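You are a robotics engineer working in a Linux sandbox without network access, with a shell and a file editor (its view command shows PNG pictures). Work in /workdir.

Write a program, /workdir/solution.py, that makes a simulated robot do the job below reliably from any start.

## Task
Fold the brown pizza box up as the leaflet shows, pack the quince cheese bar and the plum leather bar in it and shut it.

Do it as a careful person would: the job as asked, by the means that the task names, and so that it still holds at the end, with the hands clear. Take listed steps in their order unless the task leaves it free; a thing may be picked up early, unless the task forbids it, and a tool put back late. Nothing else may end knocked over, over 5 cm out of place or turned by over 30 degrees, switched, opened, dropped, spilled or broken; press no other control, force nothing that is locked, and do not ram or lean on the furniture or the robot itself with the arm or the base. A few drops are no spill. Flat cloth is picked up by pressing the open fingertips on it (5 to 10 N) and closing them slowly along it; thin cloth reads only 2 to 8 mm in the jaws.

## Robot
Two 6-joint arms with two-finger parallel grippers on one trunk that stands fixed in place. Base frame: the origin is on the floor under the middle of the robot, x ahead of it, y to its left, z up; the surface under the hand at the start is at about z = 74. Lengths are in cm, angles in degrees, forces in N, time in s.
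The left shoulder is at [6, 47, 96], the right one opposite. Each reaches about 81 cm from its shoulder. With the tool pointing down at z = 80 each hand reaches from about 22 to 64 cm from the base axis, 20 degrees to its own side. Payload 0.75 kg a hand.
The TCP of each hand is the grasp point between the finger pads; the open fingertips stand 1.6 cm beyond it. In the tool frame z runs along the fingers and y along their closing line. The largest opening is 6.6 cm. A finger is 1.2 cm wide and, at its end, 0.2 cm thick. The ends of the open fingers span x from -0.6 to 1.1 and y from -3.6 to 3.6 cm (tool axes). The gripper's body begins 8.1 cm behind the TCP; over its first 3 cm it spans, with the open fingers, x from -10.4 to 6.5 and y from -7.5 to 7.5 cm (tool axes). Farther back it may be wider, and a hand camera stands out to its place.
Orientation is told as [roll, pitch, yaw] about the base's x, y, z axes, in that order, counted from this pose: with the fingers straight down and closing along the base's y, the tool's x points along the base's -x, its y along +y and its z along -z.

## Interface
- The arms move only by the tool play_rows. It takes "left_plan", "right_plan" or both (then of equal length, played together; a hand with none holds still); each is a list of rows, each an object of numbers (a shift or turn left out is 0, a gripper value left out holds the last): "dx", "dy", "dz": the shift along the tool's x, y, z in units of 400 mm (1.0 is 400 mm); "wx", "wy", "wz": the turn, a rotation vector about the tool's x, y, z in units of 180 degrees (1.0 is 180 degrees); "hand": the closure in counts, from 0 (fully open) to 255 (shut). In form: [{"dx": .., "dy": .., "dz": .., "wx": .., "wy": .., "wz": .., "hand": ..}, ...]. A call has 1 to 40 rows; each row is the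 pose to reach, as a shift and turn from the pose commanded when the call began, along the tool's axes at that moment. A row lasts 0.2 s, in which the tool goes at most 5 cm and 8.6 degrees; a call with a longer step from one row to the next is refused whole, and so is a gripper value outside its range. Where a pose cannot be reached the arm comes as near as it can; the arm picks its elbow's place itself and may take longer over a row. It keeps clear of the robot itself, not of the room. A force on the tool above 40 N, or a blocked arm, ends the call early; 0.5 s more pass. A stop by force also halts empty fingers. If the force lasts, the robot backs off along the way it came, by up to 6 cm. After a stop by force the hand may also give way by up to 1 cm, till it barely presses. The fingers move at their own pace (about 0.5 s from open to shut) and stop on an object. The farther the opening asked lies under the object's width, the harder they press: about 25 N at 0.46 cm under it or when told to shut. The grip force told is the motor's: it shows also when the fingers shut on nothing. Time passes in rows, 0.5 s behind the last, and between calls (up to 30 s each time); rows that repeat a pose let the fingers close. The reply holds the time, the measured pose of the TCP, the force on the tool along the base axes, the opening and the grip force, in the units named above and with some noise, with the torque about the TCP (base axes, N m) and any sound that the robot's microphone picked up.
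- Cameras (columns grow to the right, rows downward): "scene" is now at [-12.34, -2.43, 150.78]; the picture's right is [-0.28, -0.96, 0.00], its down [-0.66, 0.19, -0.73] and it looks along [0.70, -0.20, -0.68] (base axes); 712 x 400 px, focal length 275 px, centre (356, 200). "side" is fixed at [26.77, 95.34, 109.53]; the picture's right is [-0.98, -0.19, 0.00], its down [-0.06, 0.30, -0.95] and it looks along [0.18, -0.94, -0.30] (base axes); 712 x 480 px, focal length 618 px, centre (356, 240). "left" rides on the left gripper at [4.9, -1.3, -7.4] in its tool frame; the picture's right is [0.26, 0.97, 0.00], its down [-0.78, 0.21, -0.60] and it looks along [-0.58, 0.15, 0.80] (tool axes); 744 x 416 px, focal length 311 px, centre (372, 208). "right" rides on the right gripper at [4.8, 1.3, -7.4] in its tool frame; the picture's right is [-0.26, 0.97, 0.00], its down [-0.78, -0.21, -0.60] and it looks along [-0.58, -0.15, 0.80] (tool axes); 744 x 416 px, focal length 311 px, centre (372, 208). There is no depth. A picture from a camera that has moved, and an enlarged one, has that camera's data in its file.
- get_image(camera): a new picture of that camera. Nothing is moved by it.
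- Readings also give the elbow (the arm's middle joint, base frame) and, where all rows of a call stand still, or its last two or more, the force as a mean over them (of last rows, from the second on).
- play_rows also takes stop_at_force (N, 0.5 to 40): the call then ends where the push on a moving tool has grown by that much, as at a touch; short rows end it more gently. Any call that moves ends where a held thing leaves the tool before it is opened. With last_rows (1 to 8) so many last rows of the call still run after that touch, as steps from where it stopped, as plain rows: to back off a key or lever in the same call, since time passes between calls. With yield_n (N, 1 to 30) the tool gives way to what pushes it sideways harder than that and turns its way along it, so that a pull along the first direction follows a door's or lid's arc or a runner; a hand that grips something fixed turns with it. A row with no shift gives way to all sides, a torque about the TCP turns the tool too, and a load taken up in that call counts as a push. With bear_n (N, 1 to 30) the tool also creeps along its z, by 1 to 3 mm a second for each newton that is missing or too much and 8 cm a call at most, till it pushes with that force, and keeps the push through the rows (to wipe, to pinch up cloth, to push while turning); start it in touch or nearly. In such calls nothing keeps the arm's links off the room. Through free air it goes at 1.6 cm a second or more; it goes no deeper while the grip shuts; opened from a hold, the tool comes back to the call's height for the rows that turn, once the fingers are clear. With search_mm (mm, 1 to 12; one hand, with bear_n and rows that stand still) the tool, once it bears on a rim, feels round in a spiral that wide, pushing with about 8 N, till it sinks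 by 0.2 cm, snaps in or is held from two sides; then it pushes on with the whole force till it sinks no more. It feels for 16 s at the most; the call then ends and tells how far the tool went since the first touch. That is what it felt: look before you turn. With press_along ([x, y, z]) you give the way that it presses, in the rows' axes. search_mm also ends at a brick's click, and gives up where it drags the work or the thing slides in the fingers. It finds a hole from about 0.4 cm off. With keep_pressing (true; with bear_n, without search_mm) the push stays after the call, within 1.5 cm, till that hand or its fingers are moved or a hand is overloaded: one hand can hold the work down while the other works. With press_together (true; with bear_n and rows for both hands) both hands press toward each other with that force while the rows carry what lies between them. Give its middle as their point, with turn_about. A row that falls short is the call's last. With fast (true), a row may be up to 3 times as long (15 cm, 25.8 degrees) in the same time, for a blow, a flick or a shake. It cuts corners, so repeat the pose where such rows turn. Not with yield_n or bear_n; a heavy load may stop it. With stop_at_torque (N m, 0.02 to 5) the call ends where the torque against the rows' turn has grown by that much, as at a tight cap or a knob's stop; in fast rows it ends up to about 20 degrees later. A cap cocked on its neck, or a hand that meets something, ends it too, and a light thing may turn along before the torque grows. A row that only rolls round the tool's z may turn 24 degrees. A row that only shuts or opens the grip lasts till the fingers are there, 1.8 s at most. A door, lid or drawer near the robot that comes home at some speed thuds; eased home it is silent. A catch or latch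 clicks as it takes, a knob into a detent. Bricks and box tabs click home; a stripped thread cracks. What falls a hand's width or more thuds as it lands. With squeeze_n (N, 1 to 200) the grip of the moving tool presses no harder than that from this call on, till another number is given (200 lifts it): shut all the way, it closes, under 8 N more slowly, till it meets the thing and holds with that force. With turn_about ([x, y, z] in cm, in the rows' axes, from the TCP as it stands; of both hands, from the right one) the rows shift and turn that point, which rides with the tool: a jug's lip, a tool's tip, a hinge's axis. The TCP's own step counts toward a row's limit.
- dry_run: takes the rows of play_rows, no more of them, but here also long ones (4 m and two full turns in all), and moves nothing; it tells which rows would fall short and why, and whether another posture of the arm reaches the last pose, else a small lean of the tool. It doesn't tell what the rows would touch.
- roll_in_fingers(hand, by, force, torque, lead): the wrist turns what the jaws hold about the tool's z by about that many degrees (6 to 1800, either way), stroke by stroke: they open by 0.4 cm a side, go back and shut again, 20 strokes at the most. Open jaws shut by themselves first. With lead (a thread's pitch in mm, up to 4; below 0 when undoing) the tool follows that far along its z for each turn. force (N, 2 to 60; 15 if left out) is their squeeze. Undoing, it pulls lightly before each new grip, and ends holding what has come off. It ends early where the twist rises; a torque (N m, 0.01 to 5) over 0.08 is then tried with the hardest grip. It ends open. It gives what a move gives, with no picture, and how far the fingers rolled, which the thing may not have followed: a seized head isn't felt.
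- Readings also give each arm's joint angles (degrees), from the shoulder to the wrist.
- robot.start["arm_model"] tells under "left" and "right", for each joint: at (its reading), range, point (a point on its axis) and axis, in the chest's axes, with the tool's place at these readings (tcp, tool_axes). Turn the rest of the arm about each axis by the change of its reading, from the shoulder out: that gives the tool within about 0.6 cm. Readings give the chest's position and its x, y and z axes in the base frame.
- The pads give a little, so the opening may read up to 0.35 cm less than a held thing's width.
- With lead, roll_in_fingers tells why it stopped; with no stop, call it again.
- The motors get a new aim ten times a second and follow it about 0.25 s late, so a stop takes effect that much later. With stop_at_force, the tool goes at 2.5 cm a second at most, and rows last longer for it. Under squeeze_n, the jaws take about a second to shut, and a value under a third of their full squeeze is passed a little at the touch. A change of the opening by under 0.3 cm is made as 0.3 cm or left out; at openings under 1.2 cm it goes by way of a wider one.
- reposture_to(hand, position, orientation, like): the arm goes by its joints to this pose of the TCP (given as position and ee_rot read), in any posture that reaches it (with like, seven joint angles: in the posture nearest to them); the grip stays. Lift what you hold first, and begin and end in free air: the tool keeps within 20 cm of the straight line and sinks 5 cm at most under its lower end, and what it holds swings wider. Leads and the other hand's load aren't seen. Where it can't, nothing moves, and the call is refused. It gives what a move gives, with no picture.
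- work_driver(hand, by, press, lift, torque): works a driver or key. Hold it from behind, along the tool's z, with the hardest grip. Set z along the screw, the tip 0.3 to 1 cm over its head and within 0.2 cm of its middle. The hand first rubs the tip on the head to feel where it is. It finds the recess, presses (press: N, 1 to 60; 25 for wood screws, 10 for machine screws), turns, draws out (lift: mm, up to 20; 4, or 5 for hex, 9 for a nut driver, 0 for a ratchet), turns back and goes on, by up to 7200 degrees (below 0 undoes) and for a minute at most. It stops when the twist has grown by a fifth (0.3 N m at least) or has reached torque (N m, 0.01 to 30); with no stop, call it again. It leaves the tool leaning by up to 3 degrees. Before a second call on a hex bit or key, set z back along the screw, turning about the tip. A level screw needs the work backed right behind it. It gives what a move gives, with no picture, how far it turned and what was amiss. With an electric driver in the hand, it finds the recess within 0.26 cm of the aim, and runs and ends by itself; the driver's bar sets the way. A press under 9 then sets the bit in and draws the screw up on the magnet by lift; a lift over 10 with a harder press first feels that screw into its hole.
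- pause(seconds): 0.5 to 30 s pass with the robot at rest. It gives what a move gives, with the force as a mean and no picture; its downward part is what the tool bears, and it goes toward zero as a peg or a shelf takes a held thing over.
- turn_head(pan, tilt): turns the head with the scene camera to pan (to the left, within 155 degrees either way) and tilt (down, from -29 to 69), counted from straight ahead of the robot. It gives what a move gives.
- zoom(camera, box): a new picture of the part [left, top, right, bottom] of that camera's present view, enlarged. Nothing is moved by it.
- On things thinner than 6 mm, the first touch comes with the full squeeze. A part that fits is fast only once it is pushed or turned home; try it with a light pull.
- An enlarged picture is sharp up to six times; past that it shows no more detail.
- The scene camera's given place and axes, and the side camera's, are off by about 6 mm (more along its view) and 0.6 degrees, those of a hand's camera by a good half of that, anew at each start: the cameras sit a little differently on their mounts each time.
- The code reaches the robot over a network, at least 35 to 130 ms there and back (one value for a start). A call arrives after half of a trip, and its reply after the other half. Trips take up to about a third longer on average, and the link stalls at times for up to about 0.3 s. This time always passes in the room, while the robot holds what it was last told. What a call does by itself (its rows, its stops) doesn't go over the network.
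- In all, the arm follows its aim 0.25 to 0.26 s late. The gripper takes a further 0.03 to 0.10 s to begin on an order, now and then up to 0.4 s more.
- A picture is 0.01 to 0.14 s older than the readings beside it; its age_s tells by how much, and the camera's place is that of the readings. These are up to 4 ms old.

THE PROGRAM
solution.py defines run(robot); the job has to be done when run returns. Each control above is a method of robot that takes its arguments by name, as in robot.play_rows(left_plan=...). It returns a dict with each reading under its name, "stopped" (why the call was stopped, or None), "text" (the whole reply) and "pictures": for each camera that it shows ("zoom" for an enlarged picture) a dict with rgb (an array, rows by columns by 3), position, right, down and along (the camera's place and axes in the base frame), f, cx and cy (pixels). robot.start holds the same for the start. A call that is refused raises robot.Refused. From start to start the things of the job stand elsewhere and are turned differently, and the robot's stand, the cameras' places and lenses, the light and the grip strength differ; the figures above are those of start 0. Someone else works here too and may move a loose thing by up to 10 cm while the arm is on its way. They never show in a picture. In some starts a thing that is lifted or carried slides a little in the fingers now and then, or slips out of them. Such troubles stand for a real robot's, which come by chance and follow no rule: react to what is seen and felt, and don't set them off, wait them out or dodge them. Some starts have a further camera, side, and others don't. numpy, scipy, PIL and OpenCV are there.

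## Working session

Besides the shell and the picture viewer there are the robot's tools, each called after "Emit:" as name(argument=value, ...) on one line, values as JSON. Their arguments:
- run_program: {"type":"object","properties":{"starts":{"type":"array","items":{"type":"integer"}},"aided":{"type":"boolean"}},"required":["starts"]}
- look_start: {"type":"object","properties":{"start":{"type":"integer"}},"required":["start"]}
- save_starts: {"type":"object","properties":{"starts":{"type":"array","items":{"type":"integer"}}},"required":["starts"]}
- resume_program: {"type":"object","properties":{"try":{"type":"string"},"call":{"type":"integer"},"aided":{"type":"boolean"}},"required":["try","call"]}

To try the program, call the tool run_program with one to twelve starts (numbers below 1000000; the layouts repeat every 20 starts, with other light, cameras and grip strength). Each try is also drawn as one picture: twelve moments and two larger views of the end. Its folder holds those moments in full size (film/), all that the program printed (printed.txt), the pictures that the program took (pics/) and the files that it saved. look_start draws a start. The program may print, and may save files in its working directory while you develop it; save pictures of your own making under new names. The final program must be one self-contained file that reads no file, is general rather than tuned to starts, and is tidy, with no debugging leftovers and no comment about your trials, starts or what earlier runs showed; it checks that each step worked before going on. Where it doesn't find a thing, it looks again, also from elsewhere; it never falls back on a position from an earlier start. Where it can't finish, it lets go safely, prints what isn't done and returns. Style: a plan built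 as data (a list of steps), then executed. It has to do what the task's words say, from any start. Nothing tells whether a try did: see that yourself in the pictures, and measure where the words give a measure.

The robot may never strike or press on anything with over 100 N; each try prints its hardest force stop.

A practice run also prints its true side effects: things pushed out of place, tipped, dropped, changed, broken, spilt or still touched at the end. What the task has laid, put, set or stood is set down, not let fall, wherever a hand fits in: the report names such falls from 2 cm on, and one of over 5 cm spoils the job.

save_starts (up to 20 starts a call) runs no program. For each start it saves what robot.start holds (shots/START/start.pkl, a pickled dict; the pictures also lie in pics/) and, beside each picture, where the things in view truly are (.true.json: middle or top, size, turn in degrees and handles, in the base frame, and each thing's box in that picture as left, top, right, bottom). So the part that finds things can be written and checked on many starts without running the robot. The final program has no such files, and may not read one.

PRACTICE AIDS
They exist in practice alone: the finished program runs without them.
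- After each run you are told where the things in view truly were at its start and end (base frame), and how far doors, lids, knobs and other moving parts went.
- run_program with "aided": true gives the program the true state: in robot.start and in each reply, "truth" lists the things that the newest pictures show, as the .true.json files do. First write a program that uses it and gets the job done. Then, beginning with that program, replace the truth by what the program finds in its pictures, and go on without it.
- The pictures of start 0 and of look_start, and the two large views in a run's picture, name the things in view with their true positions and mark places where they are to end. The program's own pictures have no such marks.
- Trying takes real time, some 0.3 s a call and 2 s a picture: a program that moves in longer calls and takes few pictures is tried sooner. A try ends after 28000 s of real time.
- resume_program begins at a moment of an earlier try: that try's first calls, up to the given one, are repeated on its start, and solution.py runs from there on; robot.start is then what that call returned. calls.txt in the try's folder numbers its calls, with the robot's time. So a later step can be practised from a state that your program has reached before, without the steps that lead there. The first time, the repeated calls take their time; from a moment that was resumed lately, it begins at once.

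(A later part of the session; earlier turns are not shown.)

Emit:
run_program(starts=[160,161,162,163,164,165,166,167,168,169,170,171], aided=false)

```text
start 160: the program ran to its end; ended at 1236 s after 633 calls; force stops 0; side effects: none; picture: runs/116_start160/film.png
truly, at the start (base frame, cm): brown pizza box middle [42.2, 10.4, 74.1], turned -10.0 degrees; quince cheese bar middle [37.3, -24.0, 74.8], turned -64.0 degrees; brown pizza box inside top [42.2, 10.5, 74.3], turned -10.0 degrees; plum leather bar middle [63.2, -18.3, 74.8], turned -99.0 degrees; brown pizza box left side middle [31.3, 12.3, 74.1], turned to -0.0 degrees (shut 90.0, open 0.0); brown pizza box inner wall middle [39.0, -7.4, 74.1], turned to -0.0 degrees (shut 90.0, open 0.0); brown pizza box left front ear middle [29.3, 1.3, 74.1], turned to -0.0 degrees (shut 90.0, open 0.0); brown pizza box front wall middle [40.1, -1.0, 74.1], turned to -0.0 degrees (shut 90.0, open 0.0); brown pizza box wall top middle [39.5, -4.2, 74.1], turned to -0.0 degrees (shut 90.0, open 0.0); brown pizza box left back ear middle [33.3, 23.4, 74.1], turned to 0.0 degrees (shut 90.0, open 0.0); brown pizza box back wall middle [44.2, 21.8, 74.1], turned to -0.0 degrees (shut 90.0, open 0.0); brown pizza box right side middle [53.1, 8.4, 74.1], turned to -0.0 degrees (shut 90.0, open 0.0); brown pizza box right front ear middle [51.0, -2.7, 74.1], turned to -0.0 degrees (shut 90.0, open 0.0); brown pizza box right back ear middle [55.0, 19.5, 74.1], turned to 0.0 degrees (shut 90.0, open 0.0); brown pizza box left lid wing middle [36.5, 34.8, 74.1], turned to 0.0 degrees (shut 90.0, open 0.0); brown pizza box lid middle [46.2, 32.6, 74.1], turned to 0.0 degrees (shut 90.0, open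 0.0)
truly, at the end (base frame, cm): brown pizza box middle [35.0, -12.7, 74.1], turned 4.0 degrees; quince cheese bar middle [38.0, -12.3, 75.1], turned 2.0 degrees; brown pizza box inside top [34.9, -12.5, 74.3], turned 4.0 degrees; plum leather bar middle [32.0, -12.5, 75.1], turned -177.0 degrees; brown pizza box wall top middle [35.6, -21.0, 80.0], turned to 84.6 degrees (shut 90.0, open 0.0); brown pizza box left front ear middle [30.4, -21.4, 77.1], turned to 89.6 degrees (shut 90.0, open 0.0); brown pizza box front wall middle [35.6, -21.3, 77.1], turned to 89.5 degrees (shut 90.0, open 0.0); brown pizza box lid flap middle [35.5, -20.2, 77.6], turned to 88.0 degrees (shut 90.0, open 0.0); brown pizza box inner wall middle [35.5, -20.6, 77.1], turned to 94.7 degrees (shut 90.0, open 0.0); brown pizza box right front ear middle [40.8, -20.6, 77.1], turned to 89.6 degrees (shut 90.0, open 0.0); brown pizza box lid middle [34.9, -12.0, 80.0], turned to 91.8 degrees (shut 90.0, open 0.0); brown pizza box left lid wing middle [27.4, -12.9, 77.7], turned to 93.8 degrees (shut 90.0, open 0.0); brown pizza box left side middle [26.8, -13.3, 77.1], turned to 89.6 degrees (shut 90.0, open 0.0); brown pizza box right lid wing middle [42.5, -11.8, 77.7], turned to 93.6 degrees (shut 90.0, open 0.0); brown pizza box right side middle [43.1, -12.1, 77.1], turned to 89.6 degrees (shut 90.0, open 0.0); brown pizza box left back ear middle [29.1, -4.8, 77.1], turned to 91.2 degrees (shut 90.0, open 0.0)
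truly, parts that move: brown pizza box left side turns from 90 (shut) to 0 (open) degrees: -0 at the start, -0 to 153.1 on the way, 89.6 at the end; brown pizza box inner wall turns from 90 (shut) to 0 (open) degrees: -0 at the start, -0 to 102.8 on the way, 94.7 at the end; brown pizza box left front ear turns from 90 (shut) to 0 (open) degrees: -0 at the start, -41.5 to 172 on the way, 89.6 at the end; brown pizza box front wall turns from 90 (shut) to 0 (open) degrees: -0 at the start, -4.5 to 90.4 on the way, 89.5 at the end; brown pizza box wall top turns from 90 (shut) to 0 (open) degrees: -0 at the start, -0.2 to 97 on the way, 84.6 at the end; brown pizza box left back ear turns from 90 (shut) to 0 (open) degrees: 0 at the start, -41.8 to 172 on the way, 91.2 at the end; brown pizza box back wall turns from 90 (shut) to 0 (open) degrees: -0 at the start, -2.9 to 90.5 on the way, 88 at the end; brown pizza box right side turns from 90 (shut) to 0 (open) degrees: -0 at the start, -0 to 151.7 on the way, 89.6 at the end
The box is folded, packed and shut.

start 161: the program ran to its end; ended at 1223 s after 627 calls; force stops 1, the hardest at 40 N; side effects: none; picture: runs/116_start161/film.png
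truly, at the start (base frame, cm): brown pizza box middle [28.3, 23.7, 74.1], turned 15.0 degrees; quince cheese bar middle [32.9, -3.7, 74.8], turned -55.0 degrees; brown pizza box inside top [28.2, 23.9, 74.3], turned 15.0 degrees; plum leather bar middle [44.8, -9.4, 74.8], turned 150.0 degrees; brown pizza box right back ear middle [36.1, 37.4, 74.1], turned to 0.0 degrees (shut 90.0, open 0.0); brown pizza box back wall middle [25.3, 34.9, 74.1], turned to -0.0 degrees (shut 90.0, open 0.0); brown pizza box right side middle [39.0, 26.6, 74.1], turned to -0.0 degrees (shut 90.0, open 0.0); brown pizza box right lid wing middle [32.0, 48.5, 74.1], turned to 0.0 degrees (shut 90.0, open 0.0); brown pizza box lid middle [22.5, 45.6, 74.1], turned to -0.0 degrees (shut 90.0, open 0.0); brown pizza box left back ear middle [14.7, 31.8, 74.1], turned to 0.0 degrees (shut 90.0, open 0.0); brown pizza box inner wall middle [32.9, 6.3, 74.1], turned to -0.0 degrees (shut 90.0, open 0.0); brown pizza box wall top middle [32.1, 9.4, 74.1], turned to -0.0 degrees (shut 90.0, open 0.0); brown pizza box left side middle [17.6, 20.9, 74.1], turned to -0.0 degrees (shut 90.0, open 0.0); brown pizza box left lid wing middle [12.8, 43.4, 74.1], turned to 0.0 degrees (shut 90.0, open 0.0); brown pizza box left front ear middle [20.5, 10.0, 74.1], turned to -0.0 degrees (shut 90.0, open 0.0); brown pizza box front wall middle [31.3, 12.5, 74.1], turned to -0.0 degrees (shut 90.0, open 0.0)
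truly, at the end (base frame, cm): brown pizza box middle [36.1, -11.9, 74.1], turned 4.0 degrees; quince cheese bar middle [39.3, -11.3, 75.1], turned 3.0 degrees; brown pizza box inside top [36.1, -11.7, 74.3], turned 4.0 degrees; plum leather bar middle [33.4, -11.8, 75.1], turned -176.0 degrees; brown pizza box wall top middle [36.7, -20.2, 80.0], turned to 82.3 degrees (shut 90.0, open 0.0); brown pizza box left front ear middle [31.5, -20.6, 77.1], turned to 89.6 degrees (shut 90.0, open 0.0); brown pizza box front wall middle [36.8, -20.6, 77.1], turned to 89.6 degrees (shut 90.0, open 0.0); brown pizza box inner wall middle [36.7, -19.9, 77.2], turned to 96.9 degrees (shut 90.0, open 0.0); brown pizza box lid flap middle [36.7, -19.4, 77.3], turned to 87.0 degrees (shut 90.0, open 0.0); brown pizza box right front ear middle [41.9, -19.9, 77.1], turned to 89.6 degrees (shut 90.0, open 0.0); brown pizza box lid middle [36.1, -11.2, 79.8], turned to 92.9 degrees (shut 90.0, open 0.0); brown pizza box left lid wing middle [28.5, -12.1, 77.6], turned to 92.1 degrees (shut 90.0, open 0.0); brown pizza box left side middle [28.0, -12.5, 77.1], turned to 89.6 degrees (shut 90.0, open 0.0); brown pizza box right lid wing middle [43.7, -11.0, 77.6], turned to 92.8 degrees (shut 90.0, open 0.0); brown pizza box right side middle [44.3, -11.3, 77.1], turned to 89.6 degrees (shut 90.0, open 0.0); brown pizza box left back ear middle [30.3, -4.0, 77.1], turned to 90.7 degrees (shut 90.0, open 0.0)
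truly, parts that move: brown pizza box right back ear turns from 90 (shut) to 0 (open) degrees: 0 at the start, -46.1 to 172 on the way, 91.1 at the end; brown pizza box back wall turns from 90 (shut) to 0 (open) degrees: -0 at the start, -2.5 to 90.4 on the way, 88 at the end; brown pizza box right side turns from 90 (shut) to 0 (open) degrees: -0 at the start, -0 to 154.1 on the way, 89.6 at the end; brown pizza box right lid wing turns from 90 (shut) to 0 (open) degrees: 0 at the start, 0 to 172 on the way, 92.8 at the end; brown pizza box lid turns from 90 (shut) to 0 (open) degrees: -0 at the start, -1.7 to 93.1 on the way, 92.9 at the end; brown pizza box left back ear turns from 90 (shut) to 0 (open) degrees: 0 at the start, -30.4 to 172 on the way, 90.7 at the end; brown pizza box inner wall turns from 90 (shut) to 0 (open) degrees: -0 at the start, -0 to 108.4 on the way, 96.9 at the end; brown pizza box wall top turns from 90 (shut) to 0 (open) degrees: -0 at the start, -0.3 to 96.2 on the way, 82.3 at the end
The box is folded, packed and shut.

start 162: the program ran to its end; ended at 1152 s after 610 calls; force stops 0; side effects: none; picture: runs/116_start162/film.png
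truly, at the start (base frame, cm): brown pizza box middle [43.5, 22.1, 74.1], turned 16.0 degrees; quince cheese bar middle [33.9, -9.5, 74.8], turned -86.0 degrees; brown pizza box inside top [43.4, 22.2, 74.3], turned 16.0 degrees; plum leather bar middle [47.1, -7.2, 74.8], turned 124.0 degrees; brown pizza box left side middle [32.8, 19.1, 74.1], turned to -0.0 degrees (shut 90.0, open 0.0); brown pizza box left back ear middle [29.8, 29.9, 74.1], turned to 0.0 degrees (shut 90.0, open 0.0); brown pizza box left front ear middle [35.9, 8.2, 74.1], turned to -0.0 degrees (shut 90.0, open 0.0); brown pizza box back wall middle [40.3, 33.2, 74.1], turned to -0.0 degrees (shut 90.0, open 0.0); brown pizza box front wall middle [46.6, 10.9, 74.1], turned to -0.0 degrees (shut 90.0, open 0.0); brown pizza box inner wall middle [48.3, 4.7, 74.1], turned to -0.0 degrees (shut 90.0, open 0.0); brown pizza box wall top middle [47.5, 7.8, 74.1], turned to -0.0 degrees (shut 90.0, open 0.0); brown pizza box right side middle [54.1, 25.1, 74.1], turned to -0.0 degrees (shut 90.0, open 0.0); brown pizza box right back ear middle [51.1, 35.9, 74.1], turned to 0.0 degrees (shut 90.0, open 0.0); brown pizza box right front ear middle [57.2, 14.2, 74.1], turned to -0.0 degrees (shut 90.0, open 0.0); brown pizza box left lid wing middle [27.7, 41.5, 74.1], turned to 0.0 degrees (shut 90.0, open 0.0); brown pizza box lid middle [37.4, 43.9, 74.1], turned to 0.0 degrees (shut 90.0, open 0.0)
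truly, at the end (base frame, cm): brown pizza box middle [35.7, -12.4, 74.1], turned 3.0 degrees; quince cheese bar middle [38.9, -12.4, 75.1], turned 3.0 degrees; brown pizza box inside top [35.7, -12.2, 74.3], turned 3.0 degrees; plum leather bar middle [32.9, -12.7, 75.1], turned -178.0 degrees; brown pizza box wall top middle [36.1, -20.8, 80.0], turned to 82.9 degrees (shut 90.0, open 0.0); brown pizza box left front ear middle [30.9, -21.0, 77.1], turned to 89.6 degrees (shut 90.0, open 0.0); brown pizza box front wall middle [36.1, -21.1, 77.1], turned to 89.6 degrees (shut 90.0, open 0.0); brown pizza box inner wall middle [36.1, -20.4, 77.2], turned to 96.4 degrees (shut 90.0, open 0.0); brown pizza box lid flap middle [36.1, -19.9, 77.3], turned to 87.0 degrees (shut 90.0, open 0.0); brown pizza box right front ear middle [41.3, -20.5, 77.1], turned to 89.6 degrees (shut 90.0, open 0.0); brown pizza box lid middle [35.7, -11.7, 79.8], turned to 92.9 degrees (shut 90.0, open 0.0); brown pizza box left lid wing middle [28.1, -12.4, 77.6], turned to 91.8 degrees (shut 90.0, open 0.0); brown pizza box left side middle [27.5, -12.8, 77.1], turned to 89.5 degrees (shut 90.0, open 0.0); brown pizza box right lid wing middle [43.2, -11.7, 77.6], turned to 95.2 degrees (shut 90.0, open 0.0); brown pizza box right side middle [43.9, -12.0, 77.1], turned to 89.5 degrees (shut 90.0, open 0.0); brown pizza box left back ear middle [30.1, -4.3, 77.1], turned to 89.9 degrees (shut 90.0, open 0.0)
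truly, parts that move: brown pizza box left side turns from 90 (shut) to 0 (open) degrees: -0 at the start, -0 to 150.6 on the way, 89.5 at the end; brown pizza box left back ear turns from 90 (shut) to 0 (open) degrees: 0 at the start, -32.2 to 172 on the way, 89.9 at the end; brown pizza box left front ear turns from 90 (shut) to 0 (open) degrees: -0 at the start, -32 to 172 on the way, 89.6 at the end; brown pizza box back wall turns from 90 (shut) to 0 (open) degrees: -0 at the start, -2.6 to 90.5 on the way, 87.9 at the end; brown pizza box front wall turns from 90 (shut) to 0 (open) degrees: -0 at the start, -2.7 to 90.4 on the way, 89.6 at the end; brown pizza box inner wall turns from 90 (shut) to 0 (open) degrees: -0 at the start, -0 to 108.8 on the way, 96.4 at the end; brown pizza box wall top turns from 90 (shut) to 0 (open) degrees: -0 at the start, -0.2 to 96.4 on the way, 82.9 at the end; brown pizza box right side turns from 90 (shut) to 0 (open) degrees: -0 at the start, -0 to 152.7 on the way, 89.5 at the end
The box is folded, packed and shut.

start 163: the program ran to its end; ended at 1252 s after 643 calls; force stops 1, the hardest at 40 N; side effects: none; picture: runs/116_start163/film.png
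truly, at the start (base frame, cm): brown pizza box middle [32.0, 10.5, 74.1], turned -17.0 degrees; quince cheese bar middle [27.5, -15.1, 74.8], turned -73.0 degrees; brown pizza box inside top [32.0, 10.7, 74.3], turned -17.0 degrees; plum leather bar middle [37.1, -25.4, 74.8], turned -176.0 degrees; brown pizza box right side middle [42.6, 7.3, 74.1], turned to -0.0 degrees (shut 90.0, open 0.0); brown pizza box back wall middle [35.4, 21.6, 74.1], turned to -0.0 degrees (shut 90.0, open 0.0); brown pizza box front wall middle [28.6, -0.6, 74.1], turned to -0.0 degrees (shut 90.0, open 0.0); brown pizza box left side middle [21.4, 13.7, 74.1], turned to -0.0 degrees (shut 90.0, open 0.0); brown pizza box right back ear middle [45.8, 18.0, 74.1], turned to 0.0 degrees (shut 90.0, open 0.0); brown pizza box right front ear middle [39.2, -3.5, 74.1], turned to -0.0 degrees (shut 90.0, open 0.0); brown pizza box wall top middle [27.6, -3.7, 74.1], turned to -0.0 degrees (shut 90.0, open 0.0); brown pizza box left back ear middle [24.7, 24.5, 74.1], turned to 0.0 degrees (shut 90.0, open 0.0); brown pizza box left front ear middle [18.1, 3.0, 74.1], turned to -0.0 degrees (shut 90.0, open 0.0); brown pizza box inner wall middle [26.7, -6.7, 74.1], turned to -0.0 degrees (shut 90.0, open 0.0); pizza box leaflet middle [61.9, 8.3, 87.3], turned -87.0 degrees; brown pizza box lid middle [38.6, 32.1, 74.1], turned to 0.0 degrees (shut 90.0, open 0.0)
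truly, at the end (base frame, cm): brown pizza box middle [35.3, -12.7, 74.1], turned 4.0 degrees; quince cheese bar middle [38.4, -12.3, 75.1], turned -174.0 degrees; brown pizza box inside top [35.3, -12.5, 74.3], turned 4.0 degrees; plum leather bar middle [32.6, -12.3, 75.1], turned -180.0 degrees; brown pizza box wall top middle [35.9, -21.0, 80.0], turned to 81.9 degrees (shut 90.0, open 0.0); brown pizza box left front ear middle [30.6, -21.3, 77.1], turned to 89.6 degrees (shut 90.0, open 0.0); brown pizza box front wall middle [35.9, -21.3, 77.1], turned to 89.6 degrees (shut 90.0, open 0.0); brown pizza box inner wall middle [35.8, -20.6, 77.2], turned to 97.3 degrees (shut 90.0, open 0.0); brown pizza box lid flap middle [35.8, -20.2, 77.6], turned to 88.0 degrees (shut 90.0, open 0.0); brown pizza box right front ear middle [41.1, -20.7, 77.1], turned to 89.6 degrees (shut 90.0, open 0.0); brown pizza box lid middle [35.3, -12.0, 80.0], turned to 91.9 degrees (shut 90.0, open 0.0); brown pizza box left lid wing middle [27.8, -12.8, 77.7], turned to 93.0 degrees (shut 90.0, open 0.0); brown pizza box left side middle [27.2, -13.2, 77.1], turned to 89.6 degrees (shut 90.0, open 0.0); brown pizza box right lid wing middle [42.8, -11.9, 77.7], turned to 95.4 degrees (shut 90.0, open 0.0); brown pizza box right side middle [43.5, -12.2, 77.1], turned to 89.6 degrees (shut 90.0, open 0.0); brown pizza box left back ear middle [29.6, -4.7, 77.1], turned to 91.1 degrees (shut 90.0, open 0.0)
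truly, parts that move: brown pizza box right side turns from 90 (shut) to 0 (open) degrees: -0 at the start, -0 to 153 on the way, 89.6 at the end; brown pizza box back wall turns from 90 (shut) to 0 (open) degrees: -0 at the start, -2.5 to 90.5 on the way, 87.9 at the end; brown pizza box front wall turns from 90 (shut) to 0 (open) degrees: -0 at the start, -2.1 to 90.4 on the way, 89.6 at the end; brown pizza box left side turns from 90 (shut) to 0 (open) degrees: -0 at the start, -0 to 150.5 on the way, 89.6 at the end; brown pizza box right back ear turns from 90 (shut) to 0 (open) degrees: 0 at the start, -42.4 to 172 on the way, 90.9 at the end; brown pizza box right front ear turns from 90 (shut) to 0 (open) degrees: -0 at the start, -42.1 to 172 on the way, 89.6 at the end; brown pizza box wall top turns from 90 (shut) to 0 (open) degrees: -0 at the start, -0.3 to 97 on the way, 81.9 at the end; brown pizza box left back ear turns from 90 (shut) to 0 (open) degrees: 0 at the start, -30.9 to 172 on the way, 91.1 at the end
The box is folded, packed and shut.

start 164: the program ran to its end; ended at 1229 s after 636 calls; force stops 0; side effects: none; picture: runs/116_start164/film.png
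truly, at the start (base frame, cm): brown pizza box middle [43.6, 7.5, 74.1], turned -14.0 degrees; quince cheese bar middle [50.6, -26.1, 74.8], turned 36.0 degrees; brown pizza box inside top [43.6, 7.6, 74.3], turned -14.0 degrees; plum leather bar middle [61.8, -9.4, 74.8], turned 165.0 degrees; brown pizza box left side middle [32.8, 10.1, 74.1], turned to -0.0 degrees (shut 90.0, open 0.0); brown pizza box left back ear middle [35.5, 21.1, 74.1], turned to 0.0 degrees (shut 90.0, open 0.0); brown pizza box left front ear middle [30.1, -0.8, 74.1], turned to -0.0 degrees (shut 90.0, open 0.0); brown pizza box back wall middle [46.3, 18.7, 74.1], turned to -0.0 degrees (shut 90.0, open 0.0); brown pizza box inner wall middle [39.2, -10.0, 74.1], turned to -0.0 degrees (shut 90.0, open 0.0); brown pizza box front wall middle [40.8, -3.8, 74.1], turned to -0.0 degrees (shut 90.0, open 0.0); brown pizza box wall top middle [40.0, -6.9, 74.1], turned to -0.0 degrees (shut 90.0, open 0.0); brown pizza box left lid wing middle [39.4, 32.2, 74.1], turned to 0.0 degrees (shut 90.0, open 0.0); brown pizza box right side middle [54.3, 4.8, 74.1], turned to -0.0 degrees (shut 90.0, open 0.0); brown pizza box lid middle [49.0, 29.4, 74.1], turned to 0.0 degrees (shut 90.0, open 0.0); brown pizza box right back ear middle [57.0, 15.7, 74.1], turned to 0.0 degrees (shut 90.0, open 0.0); brown pizza box right front ear middle [51.6, -6.1, 74.1], turned to -0.0 degrees (shut 90.0, open 0.0)
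truly, at the end (base frame, cm): brown pizza box middle [36.5, -12.1, 74.1], turned 5.0 degrees; quince cheese bar middle [39.6, -11.2, 75.1], turned -173.0 degrees; brown pizza box inside top [36.5, -11.9, 74.3], turned 5.0 degrees; plum leather bar middle [33.6, -12.2, 75.1], turned -175.0 degrees; brown pizza box wall top middle [37.3, -20.4, 80.0], turned to 82.1 degrees (shut 90.0, open 0.0); brown pizza box left front ear middle [32.1, -20.9, 77.1], turned to 89.6 degrees (shut 90.0, open 0.0); brown pizza box front wall middle [37.3, -20.7, 77.1], turned to 89.6 degrees (shut 90.0, open 0.0); brown pizza box inner wall middle [37.3, -20.0, 77.2], turned to 97.2 degrees (shut 90.0, open 0.0); brown pizza box lid flap middle [37.2, -19.6, 77.3], turned to 87.2 degrees (shut 90.0, open 0.0); brown pizza box right front ear middle [42.5, -19.9, 77.0], turned to 89.6 degrees (shut 90.0, open 0.0); brown pizza box lid middle [36.5, -11.4, 79.9], turned to 92.7 degrees (shut 90.0, open 0.0); brown pizza box left lid wing middle [28.8, -12.4, 77.6], turned to 90.5 degrees (shut 90.0, open 0.0); brown pizza box left side middle [28.4, -12.8, 77.1], turned to 89.6 degrees (shut 90.0, open 0.0); brown pizza box right lid wing middle [44.1, -11.0, 77.6], turned to 91.8 degrees (shut 90.0, open 0.0); brown pizza box right side middle [44.6, -11.3, 77.1], turned to 90.3 degrees (shut 90.0, open 0.0); brown pizza box left back ear middle [30.6, -4.3, 77.1], turned to 90.2 degrees (shut 90.0, open 0.0)
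truly, parts that move: brown pizza box left side turns from 90 (shut) to 0 (open) degrees: -0 at the start, -0 to 150.8 on the way, 89.6 at the end; brown pizza box left back ear turns from 90 (shut) to 0 (open) degrees: 0 at the start, -31.9 to 172 on the way, 90.2 at the end; brown pizza box left front ear turns from 90 (shut) to 0 (open) degrees: -0 at the start, -31.7 to 172 on the way, 89.6 at the end; brown pizza box back wall turns from 90 (shut) to 0 (open) degrees: -0 at the start, -2.4 to 90.5 on the way, 87.9 at the end; brown pizza box inner wall turns from 90 (shut) to 0 (open) degrees: -0 at the start, -0 to 107.1 on the way, 97.2 at the end; brown pizza box front wall turns from 90 (shut) to 0 (open) degrees: -0 at the start, -1.2 to 90.4 on the way, 89.6 at the end; brown pizza box wall top turns from 90 (shut) to 0 (open) degrees: -0 at the start, -0.3 to 97.3 on the way, 82.1 at the end; brown pizza box left lid wing turns from 90 (shut) to 0 (open) degrees: 0 at the start, 0 to 172 on the way, 90.5 at the end
The box is folded, packed and shut.

start 165: the program ran to its end; ended at 1194 s after 612 calls; force stops 1, the hardest at 43 N; side effects: none; picture: runs/116_start165/film.png
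truly, at the start (base frame, cm): brown pizza box middle [44.6, 8.8, 74.1], turned -21.0 degrees; quince cheese bar middle [42.1, -19.7, 74.8], turned 64.0 degrees; brown pizza box inside top [44.7, 8.9, 74.3], turned -21.0 degrees; plum leather bar middle [56.0, -16.8, 74.8], turned 120.0 degrees; brown pizza box left side middle [34.3, 12.8, 74.1], turned to -0.0 degrees (shut 90.0, open 0.0); brown pizza box left front ear middle [30.2, 2.3, 74.1], turned to -0.0 degrees (shut 90.0, open 0.0); brown pizza box front wall middle [40.4, -2.0, 74.1], turned to -0.0 degrees (shut 90.0, open 0.0); brown pizza box left back ear middle [38.4, 23.3, 74.1], turned to 0.0 degrees (shut 90.0, open 0.0); brown pizza box wall top middle [39.2, -5.0, 74.1], turned to -0.0 degrees (shut 90.0, open 0.0); brown pizza box inner wall middle [38.1, -8.0, 74.1], turned to -0.0 degrees (shut 90.0, open 0.0); brown pizza box back wall middle [48.8, 19.6, 74.1], turned to -0.0 degrees (shut 90.0, open 0.0); brown pizza box right side middle [54.9, 4.7, 74.1], turned to -0.0 degrees (shut 90.0, open 0.0); brown pizza box right front ear middle [50.8, -5.7, 74.1], turned to -0.0 degrees (shut 90.0, open 0.0); brown pizza box right back ear middle [59.0, 15.2, 74.1], turned to 0.0 degrees (shut 90.0, open 0.0); brown pizza box left lid wing middle [43.7, 33.8, 74.1], turned to 0.0 degrees (shut 90.0, open 0.0); brown pizza box lid middle [52.9, 29.8, 74.1], turned to 0.0 degrees (shut 90.0, open 0.0)
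truly, at the end (base frame, cm): brown pizza box middle [34.8, -12.6, 74.1], turned 3.0 degrees; quince cheese bar middle [37.8, -12.5, 75.1], turned -174.0 degrees; brown pizza box inside top [34.8, -12.4, 74.3], turned 3.0 degrees; plum leather bar middle [32.0, -12.6, 75.1], turned -180.0 degrees; brown pizza box wall top middle [35.3, -20.9, 80.0], turned to 81.0 degrees (shut 90.0, open 0.0); brown pizza box left front ear middle [30.1, -21.2, 77.1], turned to 89.6 degrees (shut 90.0, open 0.0); brown pizza box front wall middle [35.3, -21.3, 77.1], turned to 89.6 degrees (shut 90.0, open 0.0); brown pizza box inner wall middle [35.3, -20.6, 77.2], turned to 98.2 degrees (shut 90.0, open 0.0); brown pizza box lid flap middle [35.2, -20.1, 77.5], turned to 87.7 degrees (shut 90.0, open 0.0); brown pizza box right front ear middle [40.5, -20.6, 77.1], turned to 89.6 degrees (shut 90.0, open 0.0); brown pizza box lid middle [34.8, -11.9, 79.9], turned to 92.1 degrees (shut 90.0, open 0.0); brown pizza box left lid wing middle [27.2, -12.7, 77.7], turned to 92.3 degrees (shut 90.0, open 0.0); brown pizza box left side middle [26.6, -13.1, 77.1], turned to 89.6 degrees (shut 90.0, open 0.0); brown pizza box right lid wing middle [42.2, -11.8, 77.7], turned to 96.4 degrees (shut 90.0, open 0.0); brown pizza box right side middle [43.0, -12.1, 77.1], turned to 89.6 degrees (shut 90.0, open 0.0); brown pizza box left back ear middle [29.1, -4.6, 77.1], turned to 90.9 degrees (shut 90.0, open 0.0)
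truly, parts that move: brown pizza box left side turns from 90 (shut) to 0 (open) degrees: -0 at the start, -0 to 151.9 on the way, 89.6 at the end; brown pizza box left front ear turns from 90 (shut) to 0 (open) degrees: -0 at the start, -37.4 to 172 on the way, 89.6 at the end; brown pizza box front wall turns from 90 (shut) to 0 (open) degrees: -0 at the start, -2.3 to 90.4 on the way, 89.6 at the end; brown pizza box left back ear turns from 90 (shut) to 0 (open) degrees: 0 at the start, -37.7 to 172 on the way, 90.9 at the end; brown pizza box wall top turns from 90 (shut) to 0 (open) degrees: -0 at the start, -0.3 to 96.5 on the way, 81 at the end; brown pizza box inner wall turns from 90 (shut) to 0 (open) degrees: -0 at the start, -0 to 105.8 on the way, 98.2 at the end; brown pizza box back wall turns from 90 (shut) to 0 (open) degrees: -0 at the start, -2.5 to 90.5 on the way, 87.9 at the end; brown pizza box right side turns from 90 (shut) to 0 (open) degrees: -0 at the start, -0 to 154.8 on the way, 89.6 at the end
The box is folded, packed and shut.

start 166: the program ran to its end; ended at 1157 s after 605 calls; force stops 1, the hardest at 40 N; side effects: none; picture: runs/116_start166/film.png
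truly, at the start (base frame, cm): brown pizza box middle [42.8, 10.5, 74.1], turned 11.0 degrees; quince cheese bar middle [29.0, -19.1, 74.8], turned -59.0 degrees; brown pizza box inside top [42.7, 10.7, 74.3], turned 11.0 degrees; plum leather bar middle [62.1, -18.6, 74.8], turned -124.0 degrees; brown pizza box left back ear middle [29.7, 19.4, 74.1], turned to 0.0 degrees (shut 90.0, open 0.0); brown pizza box left side middle [31.9, 8.3, 74.1], turned to -0.0 degrees (shut 90.0, open 0.0); brown pizza box back wall middle [40.5, 21.9, 74.1], turned to -0.0 degrees (shut 90.0, open 0.0); brown pizza box left lid wing middle [28.4, 31.1, 74.1], turned to 0.0 degrees (shut 90.0, open 0.0); brown pizza box left front ear middle [34.2, -2.7, 74.1], turned to -0.0 degrees (shut 90.0, open 0.0); brown pizza box lid middle [38.3, 32.7, 74.1], turned to 0.0 degrees (shut 90.0, open 0.0); brown pizza box front wall middle [45.1, -0.8, 74.1], turned to -0.0 degrees (shut 90.0, open 0.0); brown pizza box right back ear middle [51.4, 23.8, 74.1], turned to 0.0 degrees (shut 90.0, open 0.0); brown pizza box right side middle [53.6, 12.7, 74.1], turned to -0.0 degrees (shut 90.0, open 0.0); brown pizza box wall top middle [45.7, -4.0, 74.1], turned to -0.0 degrees (shut 90.0, open 0.0); brown pizza box right lid wing middle [48.0, 35.0, 74.1], turned to 0.0 degrees (shut 90.0, open 0.0); brown pizza box inner wall middle [46.4, -7.1, 74.1], turned to -0.0 degrees (shut 90.0, open 0.0)
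truly, at the end (base frame, cm): brown pizza box middle [35.0, -12.4, 74.1], turned 6.0 degrees; quince cheese bar middle [38.2, -12.0, 75.1], turned 5.0 degrees; brown pizza box inside top [35.0, -12.2, 74.3], turned 6.0 degrees; plum leather bar middle [32.2, -12.5, 75.1], turned -172.0 degrees; brown pizza box wall top middle [35.8, -20.7, 80.0], turned to 81.3 degrees (shut 90.0, open 0.0); brown pizza box left front ear middle [30.6, -21.2, 77.1], turned to 89.6 degrees (shut 90.0, open 0.0); brown pizza box front wall middle [35.9, -21.0, 77.1], turned to 89.6 degrees (shut 90.0, open 0.0); brown pizza box inner wall middle [35.8, -20.3, 77.2], turned to 97.9 degrees (shut 90.0, open 0.0); brown pizza box lid flap middle [35.8, -19.9, 77.5], turned to 87.6 degrees (shut 90.0, open 0.0); brown pizza box right front ear middle [41.0, -20.1, 77.1], turned to 89.6 degrees (shut 90.0, open 0.0); brown pizza box lid middle [34.9, -11.7, 79.9], turned to 92.3 degrees (shut 90.0, open 0.0); brown pizza box left lid wing middle [27.4, -12.8, 77.7], turned to 91.2 degrees (shut 90.0, open 0.0); brown pizza box left side middle [26.9, -13.2, 77.1], turned to 89.6 degrees (shut 90.0, open 0.0); brown pizza box right lid wing middle [42.4, -11.3, 77.7], turned to 95.7 degrees (shut 90.0, open 0.0); brown pizza box right side middle [43.1, -11.5, 77.1], turned to 89.5 degrees (shut 90.0, open 0.0); brown pizza box left back ear middle [29.0, -4.6, 77.1], turned to 90.3 degrees (shut 90.0, open 0.0)
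truly, parts that move: brown pizza box left back ear turns from 90 (shut) to 0 (open) degrees: 0 at the start, -30.7 to 172 on the way, 90.3 at the end; brown pizza box left side turns from 90 (shut) to 0 (open) degrees: -0 at the start, -0 to 150.4 on the way, 89.6 at the end; brown pizza box back wall turns from 90 (shut) to 0 (open) degrees: -0 at the start, -2.4 to 90.5 on the way, 87.9 at the end; brown pizza box left lid wing turns from 90 (shut) to 0 (open) degrees: 0 at the start, 0 to 172 on the way, 91.2 at the end; brown pizza box left front ear turns from 90 (shut) to 0 (open) degrees: -0 at the start, -30.5 to 172 on the way, 89.6 at the end; brown pizza box lid turns from 90 (shut) to 0 (open) degrees: 0 at the start, -1.7 to 92.5 on the way, 92.3 at the end; brown pizza box front wall turns from 90 (shut) to 0 (open) degrees: -0 at the start, -1.5 to 90.4 on the way, 89.6 at the end; brown pizza box right back ear turns from 90 (shut) to 0 (open) degrees: 0 at the start, -46.8 to 172 on the way, 91.3 at the end
The box is folded, packed and shut.

start 167: the program ran to its end; ended at 1168 s after 619 calls; force stops 1, the hardest at 40 N; side effects: none; picture: runs/116_start167/film.png
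truly, at the start (base frame, cm): brown pizza box middle [40.4, -0.6, 74.1], turned -13.0 degrees; quince cheese bar middle [22.9, -22.2, 74.8], turned 150.0 degrees; brown pizza box inside top [40.5, -0.4, 74.3], turned -13.0 degrees; plum leather bar middle [46.5, -25.1, 74.8], turned -68.0 degrees; brown pizza box left back ear middle [32.1, 12.8, 74.1], turned to 0.0 degrees (shut 90.0, open 0.0); brown pizza box left side middle [29.6, 1.9, 74.1], turned to -0.0 degrees (shut 90.0, open 0.0); brown pizza box inner wall middle [36.5, -18.2, 74.1], turned to -0.0 degrees (shut 90.0, open 0.0); brown pizza box back wall middle [43.0, 10.7, 74.1], turned to -0.0 degrees (shut 90.0, open 0.0); brown pizza box right front ear middle [48.7, -14.0, 74.1], turned to -0.0 degrees (shut 90.0, open 0.0); brown pizza box wall top middle [37.2, -15.0, 74.1], turned to -0.0 degrees (shut 90.0, open 0.0); brown pizza box left lid wing middle [35.8, 24.0, 74.1], turned to 0.0 degrees (shut 90.0, open 0.0); brown pizza box front wall middle [37.9, -11.9, 74.1], turned to -0.0 degrees (shut 90.0, open 0.0); brown pizza box lid middle [45.4, 21.5, 74.1], turned to 0.0 degrees (shut 90.0, open 0.0); brown pizza box left front ear middle [27.2, -9.1, 74.1], turned to -0.0 degrees (shut 90.0, open 0.0); brown pizza box right back ear middle [53.7, 8.0, 74.1], turned to 0.0 degrees (shut 90.0, open 0.0); brown pizza box right side middle [51.2, -3.0, 74.1], turned to -0.0 degrees (shut 90.0, open 0.0)
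truly, at the end (base frame, cm): brown pizza box middle [35.2, -12.0, 74.1], turned 5.0 degrees; quince cheese bar middle [39.2, -11.7, 75.1], turned 10.0 degrees; brown pizza box inside top [35.2, -11.9, 74.3], turned 5.0 degrees; plum leather bar middle [32.4, -11.9, 75.1], turned -175.0 degrees; brown pizza box wall top middle [35.9, -20.4, 80.0], turned to 82.8 degrees (shut 90.0, open 0.0); brown pizza box left front ear middle [30.7, -20.8, 77.1], turned to 89.6 degrees (shut 90.0, open 0.0); brown pizza box front wall middle [36.0, -20.7, 77.1], turned to 89.6 degrees (shut 90.0, open 0.0); brown pizza box inner wall middle [35.9, -20.0, 77.2], turned to 96.5 degrees (shut 90.0, open 0.0); brown pizza box lid flap middle [35.9, -19.5, 77.4], turned to 87.5 degrees (shut 90.0, open 0.0); brown pizza box right front ear middle [41.2, -19.9, 77.1], turned to 89.6 degrees (shut 90.0, open 0.0); brown pizza box lid middle [35.2, -11.3, 79.9], turned to 92.4 degrees (shut 90.0, open 0.0); brown pizza box left lid wing middle [27.6, -12.3, 77.6], turned to 90.9 degrees (shut 90.0, open 0.0); brown pizza box left side middle [27.1, -12.7, 77.1], turned to 89.6 degrees (shut 90.0, open 0.0); brown pizza box right lid wing middle [42.7, -11.0, 77.6], turned to 93.9 degrees (shut 90.0, open 0.0); brown pizza box right side middle [43.4, -11.3, 77.1], turned to 89.6 degrees (shut 90.0, open 0.0); brown pizza box left back ear middle [29.3, -4.2, 77.1], turned to 91.2 degrees (shut 90.0, open 0.0)
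truly, parts that move: brown pizza box left back ear turns from 90 (shut) to 0 (open) degrees: 0 at the start, -30.1 to 172 on the way, 91.2 at the end; brown pizza box left side turns from 90 (shut) to 0 (open) degrees: -0 at the start, -0 to 150 on the way, 89.6 at the end; brown pizza box inner wall turns from 90 (shut) to 0 (open) degrees: -0 at the start, -0 to 109.4 on the way, 96.5 at the end; brown pizza box back wall turns from 90 (shut) to 0 (open) degrees: -0 at the start, -2.5 to 90.5 on the way, 88 at the end; brown pizza box right front ear turns from 90 (shut) to 0 (open) degrees: -0 at the start, -43.5 to 172 on the way, 89.6 at the end; brown pizza box wall top turns from 90 (shut) to 0 (open) degrees: -0 at the start, -0.3 to 97.1 on the way, 82.8 at the end; brown pizza box left lid wing turns from 90 (shut) to 0 (open) degrees: 0 at the start, 0 to 172 on the way, 90.9 at the end; brown pizza box front wall turns from 90 (shut) to 0 (open) degrees: -0 at the start, -2.9 to 90.4 on the way, 89.6 at the end
Could not move the bars out of the way at this go: a hand fell short of its place
Could not move the bars out of the way at this go: a hand fell short of its place
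Could not fold the far side up at this go: stopped (left hand): the held thing left the tool; the commanded pose is now the measured one
The box is folded, packed and shut.

start 168: the program ran to its end; ended at 1230 s after 607 calls; force stops 1, the hardest at 40 N; side effects: none; picture: runs/116_start168/film.png
truly, at the start (base frame, cm): brown pizza box middle [26.9, 13.7, 74.1], turned 16.0 degrees; quince cheese bar middle [39.1, -27.9, 74.8], turned 62.0 degrees; brown pizza box inside top [26.8, 13.9, 74.3], turned 16.0 degrees; plum leather bar middle [40.9, -17.2, 74.8], turned -83.0 degrees; brown pizza box front wall middle [30.0, 2.6, 74.1], turned to -0.0 degrees (shut 90.0, open 0.0); brown pizza box wall top middle [30.9, -0.5, 74.1], turned to -0.0 degrees (shut 90.0, open 0.0); brown pizza box left front ear middle [19.3, -0.1, 74.1], turned to -0.0 degrees (shut 90.0, open 0.0); brown pizza box left side middle [16.2, 10.8, 74.1], turned to -0.0 degrees (shut 90.0, open 0.0); brown pizza box inner wall middle [31.7, -3.6, 74.1], turned to -0.0 degrees (shut 90.0, open 0.0); brown pizza box right front ear middle [40.5, 5.9, 74.1], turned to -0.0 degrees (shut 90.0, open 0.0); brown pizza box right side middle [37.5, 16.7, 74.1], turned to -0.0 degrees (shut 90.0, open 0.0); brown pizza box back wall middle [23.8, 24.9, 74.1], turned to -0.0 degrees (shut 90.0, open 0.0); brown pizza box left back ear middle [13.2, 21.6, 74.1], turned to 0.0 degrees (shut 90.0, open 0.0); brown pizza box right back ear middle [34.5, 27.6, 74.1], turned to 0.0 degrees (shut 90.0, open 0.0); brown pizza box lid middle [20.8, 35.5, 74.1], turned to 0.0 degrees (shut 90.0, open 0.0); brown pizza box right lid wing middle [30.3, 38.5, 74.1], turned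 to 0.0 degrees (shut 90.0, open 0.0)
truly, at the end (base frame, cm): brown pizza box middle [35.2, -12.6, 74.1], turned 4.0 degrees; quince cheese bar middle [38.3, -12.5, 75.1], turned 6.0 degrees; brown pizza box inside top [35.2, -12.4, 74.3], turned 4.0 degrees; plum leather bar middle [32.3, -13.1, 75.1], turned 6.0 degrees; brown pizza box wall top middle [35.8, -20.9, 80.0], turned to 82.6 degrees (shut 90.0, open 0.0); brown pizza box left front ear middle [30.6, -21.3, 77.1], turned to 89.6 degrees (shut 90.0, open 0.0); brown pizza box front wall middle [35.8, -21.2, 77.1], turned to 89.6 degrees (shut 90.0, open 0.0); brown pizza box inner wall middle [35.8, -20.5, 77.2], turned to 96.6 degrees (shut 90.0, open 0.0); brown pizza box lid flap middle [35.7, -20.1, 77.2], turned to 86.9 degrees (shut 90.0, open 0.0); brown pizza box right front ear middle [41.0, -20.5, 77.0], turned to 89.6 degrees (shut 90.0, open 0.0); brown pizza box lid middle [35.2, -11.9, 79.8], turned to 93.0 degrees (shut 90.0, open 0.0); brown pizza box left lid wing middle [27.6, -12.7, 77.5], turned to 92.3 degrees (shut 90.0, open 0.0); brown pizza box left side middle [27.1, -13.2, 77.1], turned to 89.6 degrees (shut 90.0, open 0.0); brown pizza box right lid wing middle [42.7, -11.6, 77.6], turned to 93.2 degrees (shut 90.0, open 0.0); brown pizza box right side middle [43.3, -12.0, 77.1], turned to 90.2 degrees (shut 90.0, open 0.0); brown pizza box left back ear middle [29.4, -4.6, 77.1], turned to 90.0 degrees (shut 90.0, open 0.0)
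truly, parts that move: brown pizza box front wall turns from 90 (shut) to 0 (open) degrees: -0 at the start, -1.7 to 90.4 on the way, 89.6 at the end; brown pizza box wall top turns from 90 (shut) to 0 (open) degrees: -0 at the start, -0.3 to 96.8 on the way, 82.6 at the end; brown pizza box left front ear turns from 90 (shut) to 0 (open) degrees: -0 at the start, -39.5 to 172 on the way, 89.6 at the end; brown pizza box left side turns from 90 (shut) to 0 (open) degrees: -0 at the start, -0 to 152.2 on the way, 89.6 at the end; brown pizza box inner wall turns from 90 (shut) to 0 (open) degrees: -0 at the start, -0 to 108.1 on the way, 96.6 at the end; brown pizza box right front ear turns from 90 (shut) to 0 (open) degrees: -0 at the start, -44.5 to 172 on the way, 89.6 at the end; brown pizza box right side turns from 90 (shut) to 0 (open) degrees: -0 at the start, -0 to 153.6 on the way, 90.2 at the end; brown pizza box back wall turns from 90 (shut) to 0 (open) degrees: -0 at the start, -2.6 to 90.5 on the way, 87.9 at the end
The box is folded, packed and shut.

start 169: the program ran to its end; ended at 1247 s after 641 calls; force stops 2, the hardest at 41 N; side effects: none; picture: runs/116_start169/film.png
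truly, at the start (base frame, cm): brown pizza box middle [30.3, 10.4, 74.1], turned -27.0 degrees; quince cheese bar middle [61.7, -12.6, 74.8], turned -15.0 degrees; brown pizza box inside top [30.4, 10.5, 74.3], turned -27.0 degrees; plum leather bar middle [28.6, -20.2, 74.8], turned 46.0 degrees; brown pizza box front wall middle [25.1, 0.0, 74.1], turned to -0.0 degrees (shut 90.0, open 0.0); brown pizza box left side middle [20.5, 15.4, 74.1], turned to -0.0 degrees (shut 90.0, open 0.0); brown pizza box wall top middle [23.7, -2.8, 74.1], turned to -0.0 degrees (shut 90.0, open 0.0); brown pizza box left front ear middle [15.4, 5.3, 74.1], turned to -0.0 degrees (shut 90.0, open 0.0); brown pizza box right side middle [40.2, 5.4, 74.1], turned to -0.0 degrees (shut 90.0, open 0.0); brown pizza box inner wall middle [22.2, -5.7, 74.1], turned to -0.0 degrees (shut 90.0, open 0.0); brown pizza box back wall middle [35.6, 20.7, 74.1], turned to -0.0 degrees (shut 90.0, open 0.0); brown pizza box right front ear middle [35.1, -4.7, 74.1], turned to -0.0 degrees (shut 90.0, open 0.0); brown pizza box left back ear middle [25.6, 25.4, 74.1], turned to 0.0 degrees (shut 90.0, open 0.0); brown pizza box right back ear middle [45.3, 15.4, 74.1], turned to 0.0 degrees (shut 90.0, open 0.0); brown pizza box lid middle [40.5, 30.6, 74.1], turned to 0.0 degrees (shut 90.0, open 0.0); brown pizza box left lid wing middle [31.8, 35.4, 74.1], turned to 0.0 degrees (shut 90.0, open 0.0)
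truly, at the end (base frame, cm): brown pizza box middle [35.3, -12.3, 74.1], turned 5.0 degrees; quince cheese bar middle [38.3, -12.3, 75.1], turned 5.0 degrees; brown pizza box inside top [35.3, -12.2, 74.3], turned 5.0 degrees; plum leather bar middle [32.6, -12.6, 75.1], turned -176.0 degrees; brown pizza box wall top middle [36.1, -20.7, 80.0], turned to 82.5 degrees (shut 90.0, open 0.0); brown pizza box left front ear middle [30.9, -21.1, 77.1], turned to 89.6 degrees (shut 90.0, open 0.0); brown pizza box front wall middle [36.1, -21.0, 77.1], turned to 89.6 degrees (shut 90.0, open 0.0); brown pizza box inner wall middle [36.1, -20.3, 77.2], turned to 96.7 degrees (shut 90.0, open 0.0); brown pizza box lid flap middle [36.0, -19.8, 77.3], turned to 87.1 degrees (shut 90.0, open 0.0); brown pizza box right front ear middle [41.3, -20.2, 77.0], turned to 89.6 degrees (shut 90.0, open 0.0); brown pizza box lid middle [35.2, -11.6, 79.9], turned to 92.8 degrees (shut 90.0, open 0.0); brown pizza box left lid wing middle [27.7, -12.7, 77.6], turned to 92.7 degrees (shut 90.0, open 0.0); brown pizza box left side middle [27.2, -13.1, 77.1], turned to 89.6 degrees (shut 90.0, open 0.0); brown pizza box right lid wing middle [42.8, -11.3, 77.6], turned to 94.2 degrees (shut 90.0, open 0.0); brown pizza box right side middle [43.4, -11.6, 77.1], turned to 90.1 degrees (shut 90.0, open 0.0); brown pizza box left back ear middle [29.3, -4.6, 77.1], turned to 90.2 degrees (shut 90.0, open 0.0)
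truly, parts that move: brown pizza box front wall turns from 90 (shut) to 0 (open) degrees: -0 at the start, -8.2 to 90.3 on the way, 89.6 at the end; brown pizza box left side turns from 90 (shut) to 0 (open) degrees: -0 at the start, -0 to 149.9 on the way, 89.6 at the end; brown pizza box wall top turns from 90 (shut) to 0 (open) degrees: -0 at the start, -0.2 to 96.6 on the way, 82.5 at the end; brown pizza box left front ear turns from 90 (shut) to 0 (open) degrees: -0 at the start, -29.6 to 172 on the way, 89.6 at the end; brown pizza box right side turns from 90 (shut) to 0 (open) degrees: -0 at the start, -0 to 156.6 on the way, 90.1 at the end; brown pizza box inner wall turns from 90 (shut) to 0 (open) degrees: -0 at the start, -0 to 108.6 on the way, 96.7 at the end; brown pizza box back wall turns from 90 (shut) to 0 (open) degrees: -0 at the start, -3.3 to 90.5 on the way, 87.9 at the end; brown pizza box right front ear turns from 90 (shut) to 0 (open) degrees: -0 at the start, -56.9 to 172 on the way, 89.6 at the end
The box is folded, packed and shut.

start 170: the program ran to its end; ended at 1168 s after 618 calls; force stops 2, the hardest at 40 N; side effects: none; picture: runs/116_start170/film.png
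truly, at the start (base frame, cm): brown pizza box middle [31.9, 11.3, 74.1], turned -7.0 degrees; quince cheese bar middle [26.0, -18.7, 74.8], turned 66.0 degrees; brown pizza box inside top [31.9, 11.5, 74.3], turned -7.0 degrees; plum leather bar middle [56.8, -10.6, 74.8], turned 22.0 degrees; brown pizza box right side middle [42.8, 9.9, 74.1], turned to -0.0 degrees (shut 90.0, open 0.0); brown pizza box back wall middle [33.4, 22.8, 74.1], turned to -0.0 degrees (shut 90.0, open 0.0); brown pizza box inner wall middle [29.6, -6.5, 74.1], turned to -0.0 degrees (shut 90.0, open 0.0); brown pizza box left side middle [20.9, 12.7, 74.1], turned to -0.0 degrees (shut 90.0, open 0.0); brown pizza box front wall middle [30.4, -0.2, 74.1], turned to -0.0 degrees (shut 90.0, open 0.0); brown pizza box wall top middle [30.0, -3.4, 74.1], turned to -0.0 degrees (shut 90.0, open 0.0); brown pizza box right back ear middle [44.3, 21.1, 74.1], turned to 0.0 degrees (shut 90.0, open 0.0); brown pizza box right front ear middle [41.4, -1.3, 74.1], turned to -0.0 degrees (shut 90.0, open 0.0); brown pizza box left back ear middle [22.4, 23.9, 74.1], turned to 0.0 degrees (shut 90.0, open 0.0); brown pizza box left front ear middle [19.5, 1.6, 74.1], turned to -0.0 degrees (shut 90.0, open 0.0); brown pizza box lid middle [34.8, 33.8, 74.1], turned to 0.0 degrees (shut 90.0, open 0.0); brown pizza box right lid wing middle [44.7, 32.8, 74.1], turned to 0.0 degrees (shut 90.0, open 0.0)
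truly, at the end (base frame, cm): brown pizza box middle [35.3, -12.2, 74.1], turned 3.0 degrees; quince cheese bar middle [38.6, -12.3, 75.1], turned -175.0 degrees; brown pizza box inside top [35.3, -12.0, 74.3], turned 3.0 degrees; plum leather bar middle [32.6, -12.3, 75.1], turned 3.0 degrees; brown pizza box wall top middle [35.8, -20.6, 80.0], turned to 83.3 degrees (shut 90.0, open 0.0); brown pizza box left front ear middle [30.6, -20.8, 77.1], turned to 89.6 degrees (shut 90.0, open 0.0); brown pizza box front wall middle [35.8, -20.9, 77.1], turned to 89.6 degrees (shut 90.0, open 0.0); brown pizza box lid flap middle [35.8, -19.7, 77.6], turned to 88.0 degrees (shut 90.0, open 0.0); brown pizza box inner wall middle [35.8, -20.2, 77.2], turned to 95.9 degrees (shut 90.0, open 0.0); brown pizza box right front ear middle [41.0, -20.2, 77.1], turned to 89.6 degrees (shut 90.0, open 0.0); brown pizza box lid middle [35.3, -11.5, 80.0], turned to 91.9 degrees (shut 90.0, open 0.0); brown pizza box left lid wing middle [27.7, -12.3, 77.7], turned to 92.2 degrees (shut 90.0, open 0.0); brown pizza box left side middle [27.2, -12.7, 77.1], turned to 89.6 degrees (shut 90.0, open 0.0); brown pizza box right lid wing middle [42.8, -11.4, 77.7], turned to 93.5 degrees (shut 90.0, open 0.0); brown pizza box right side middle [43.5, -11.7, 77.1], turned to 89.6 degrees (shut 90.0, open 0.0); brown pizza box left back ear middle [29.6, -4.3, 77.1], turned to 91.1 degrees (shut 90.0, open 0.0)
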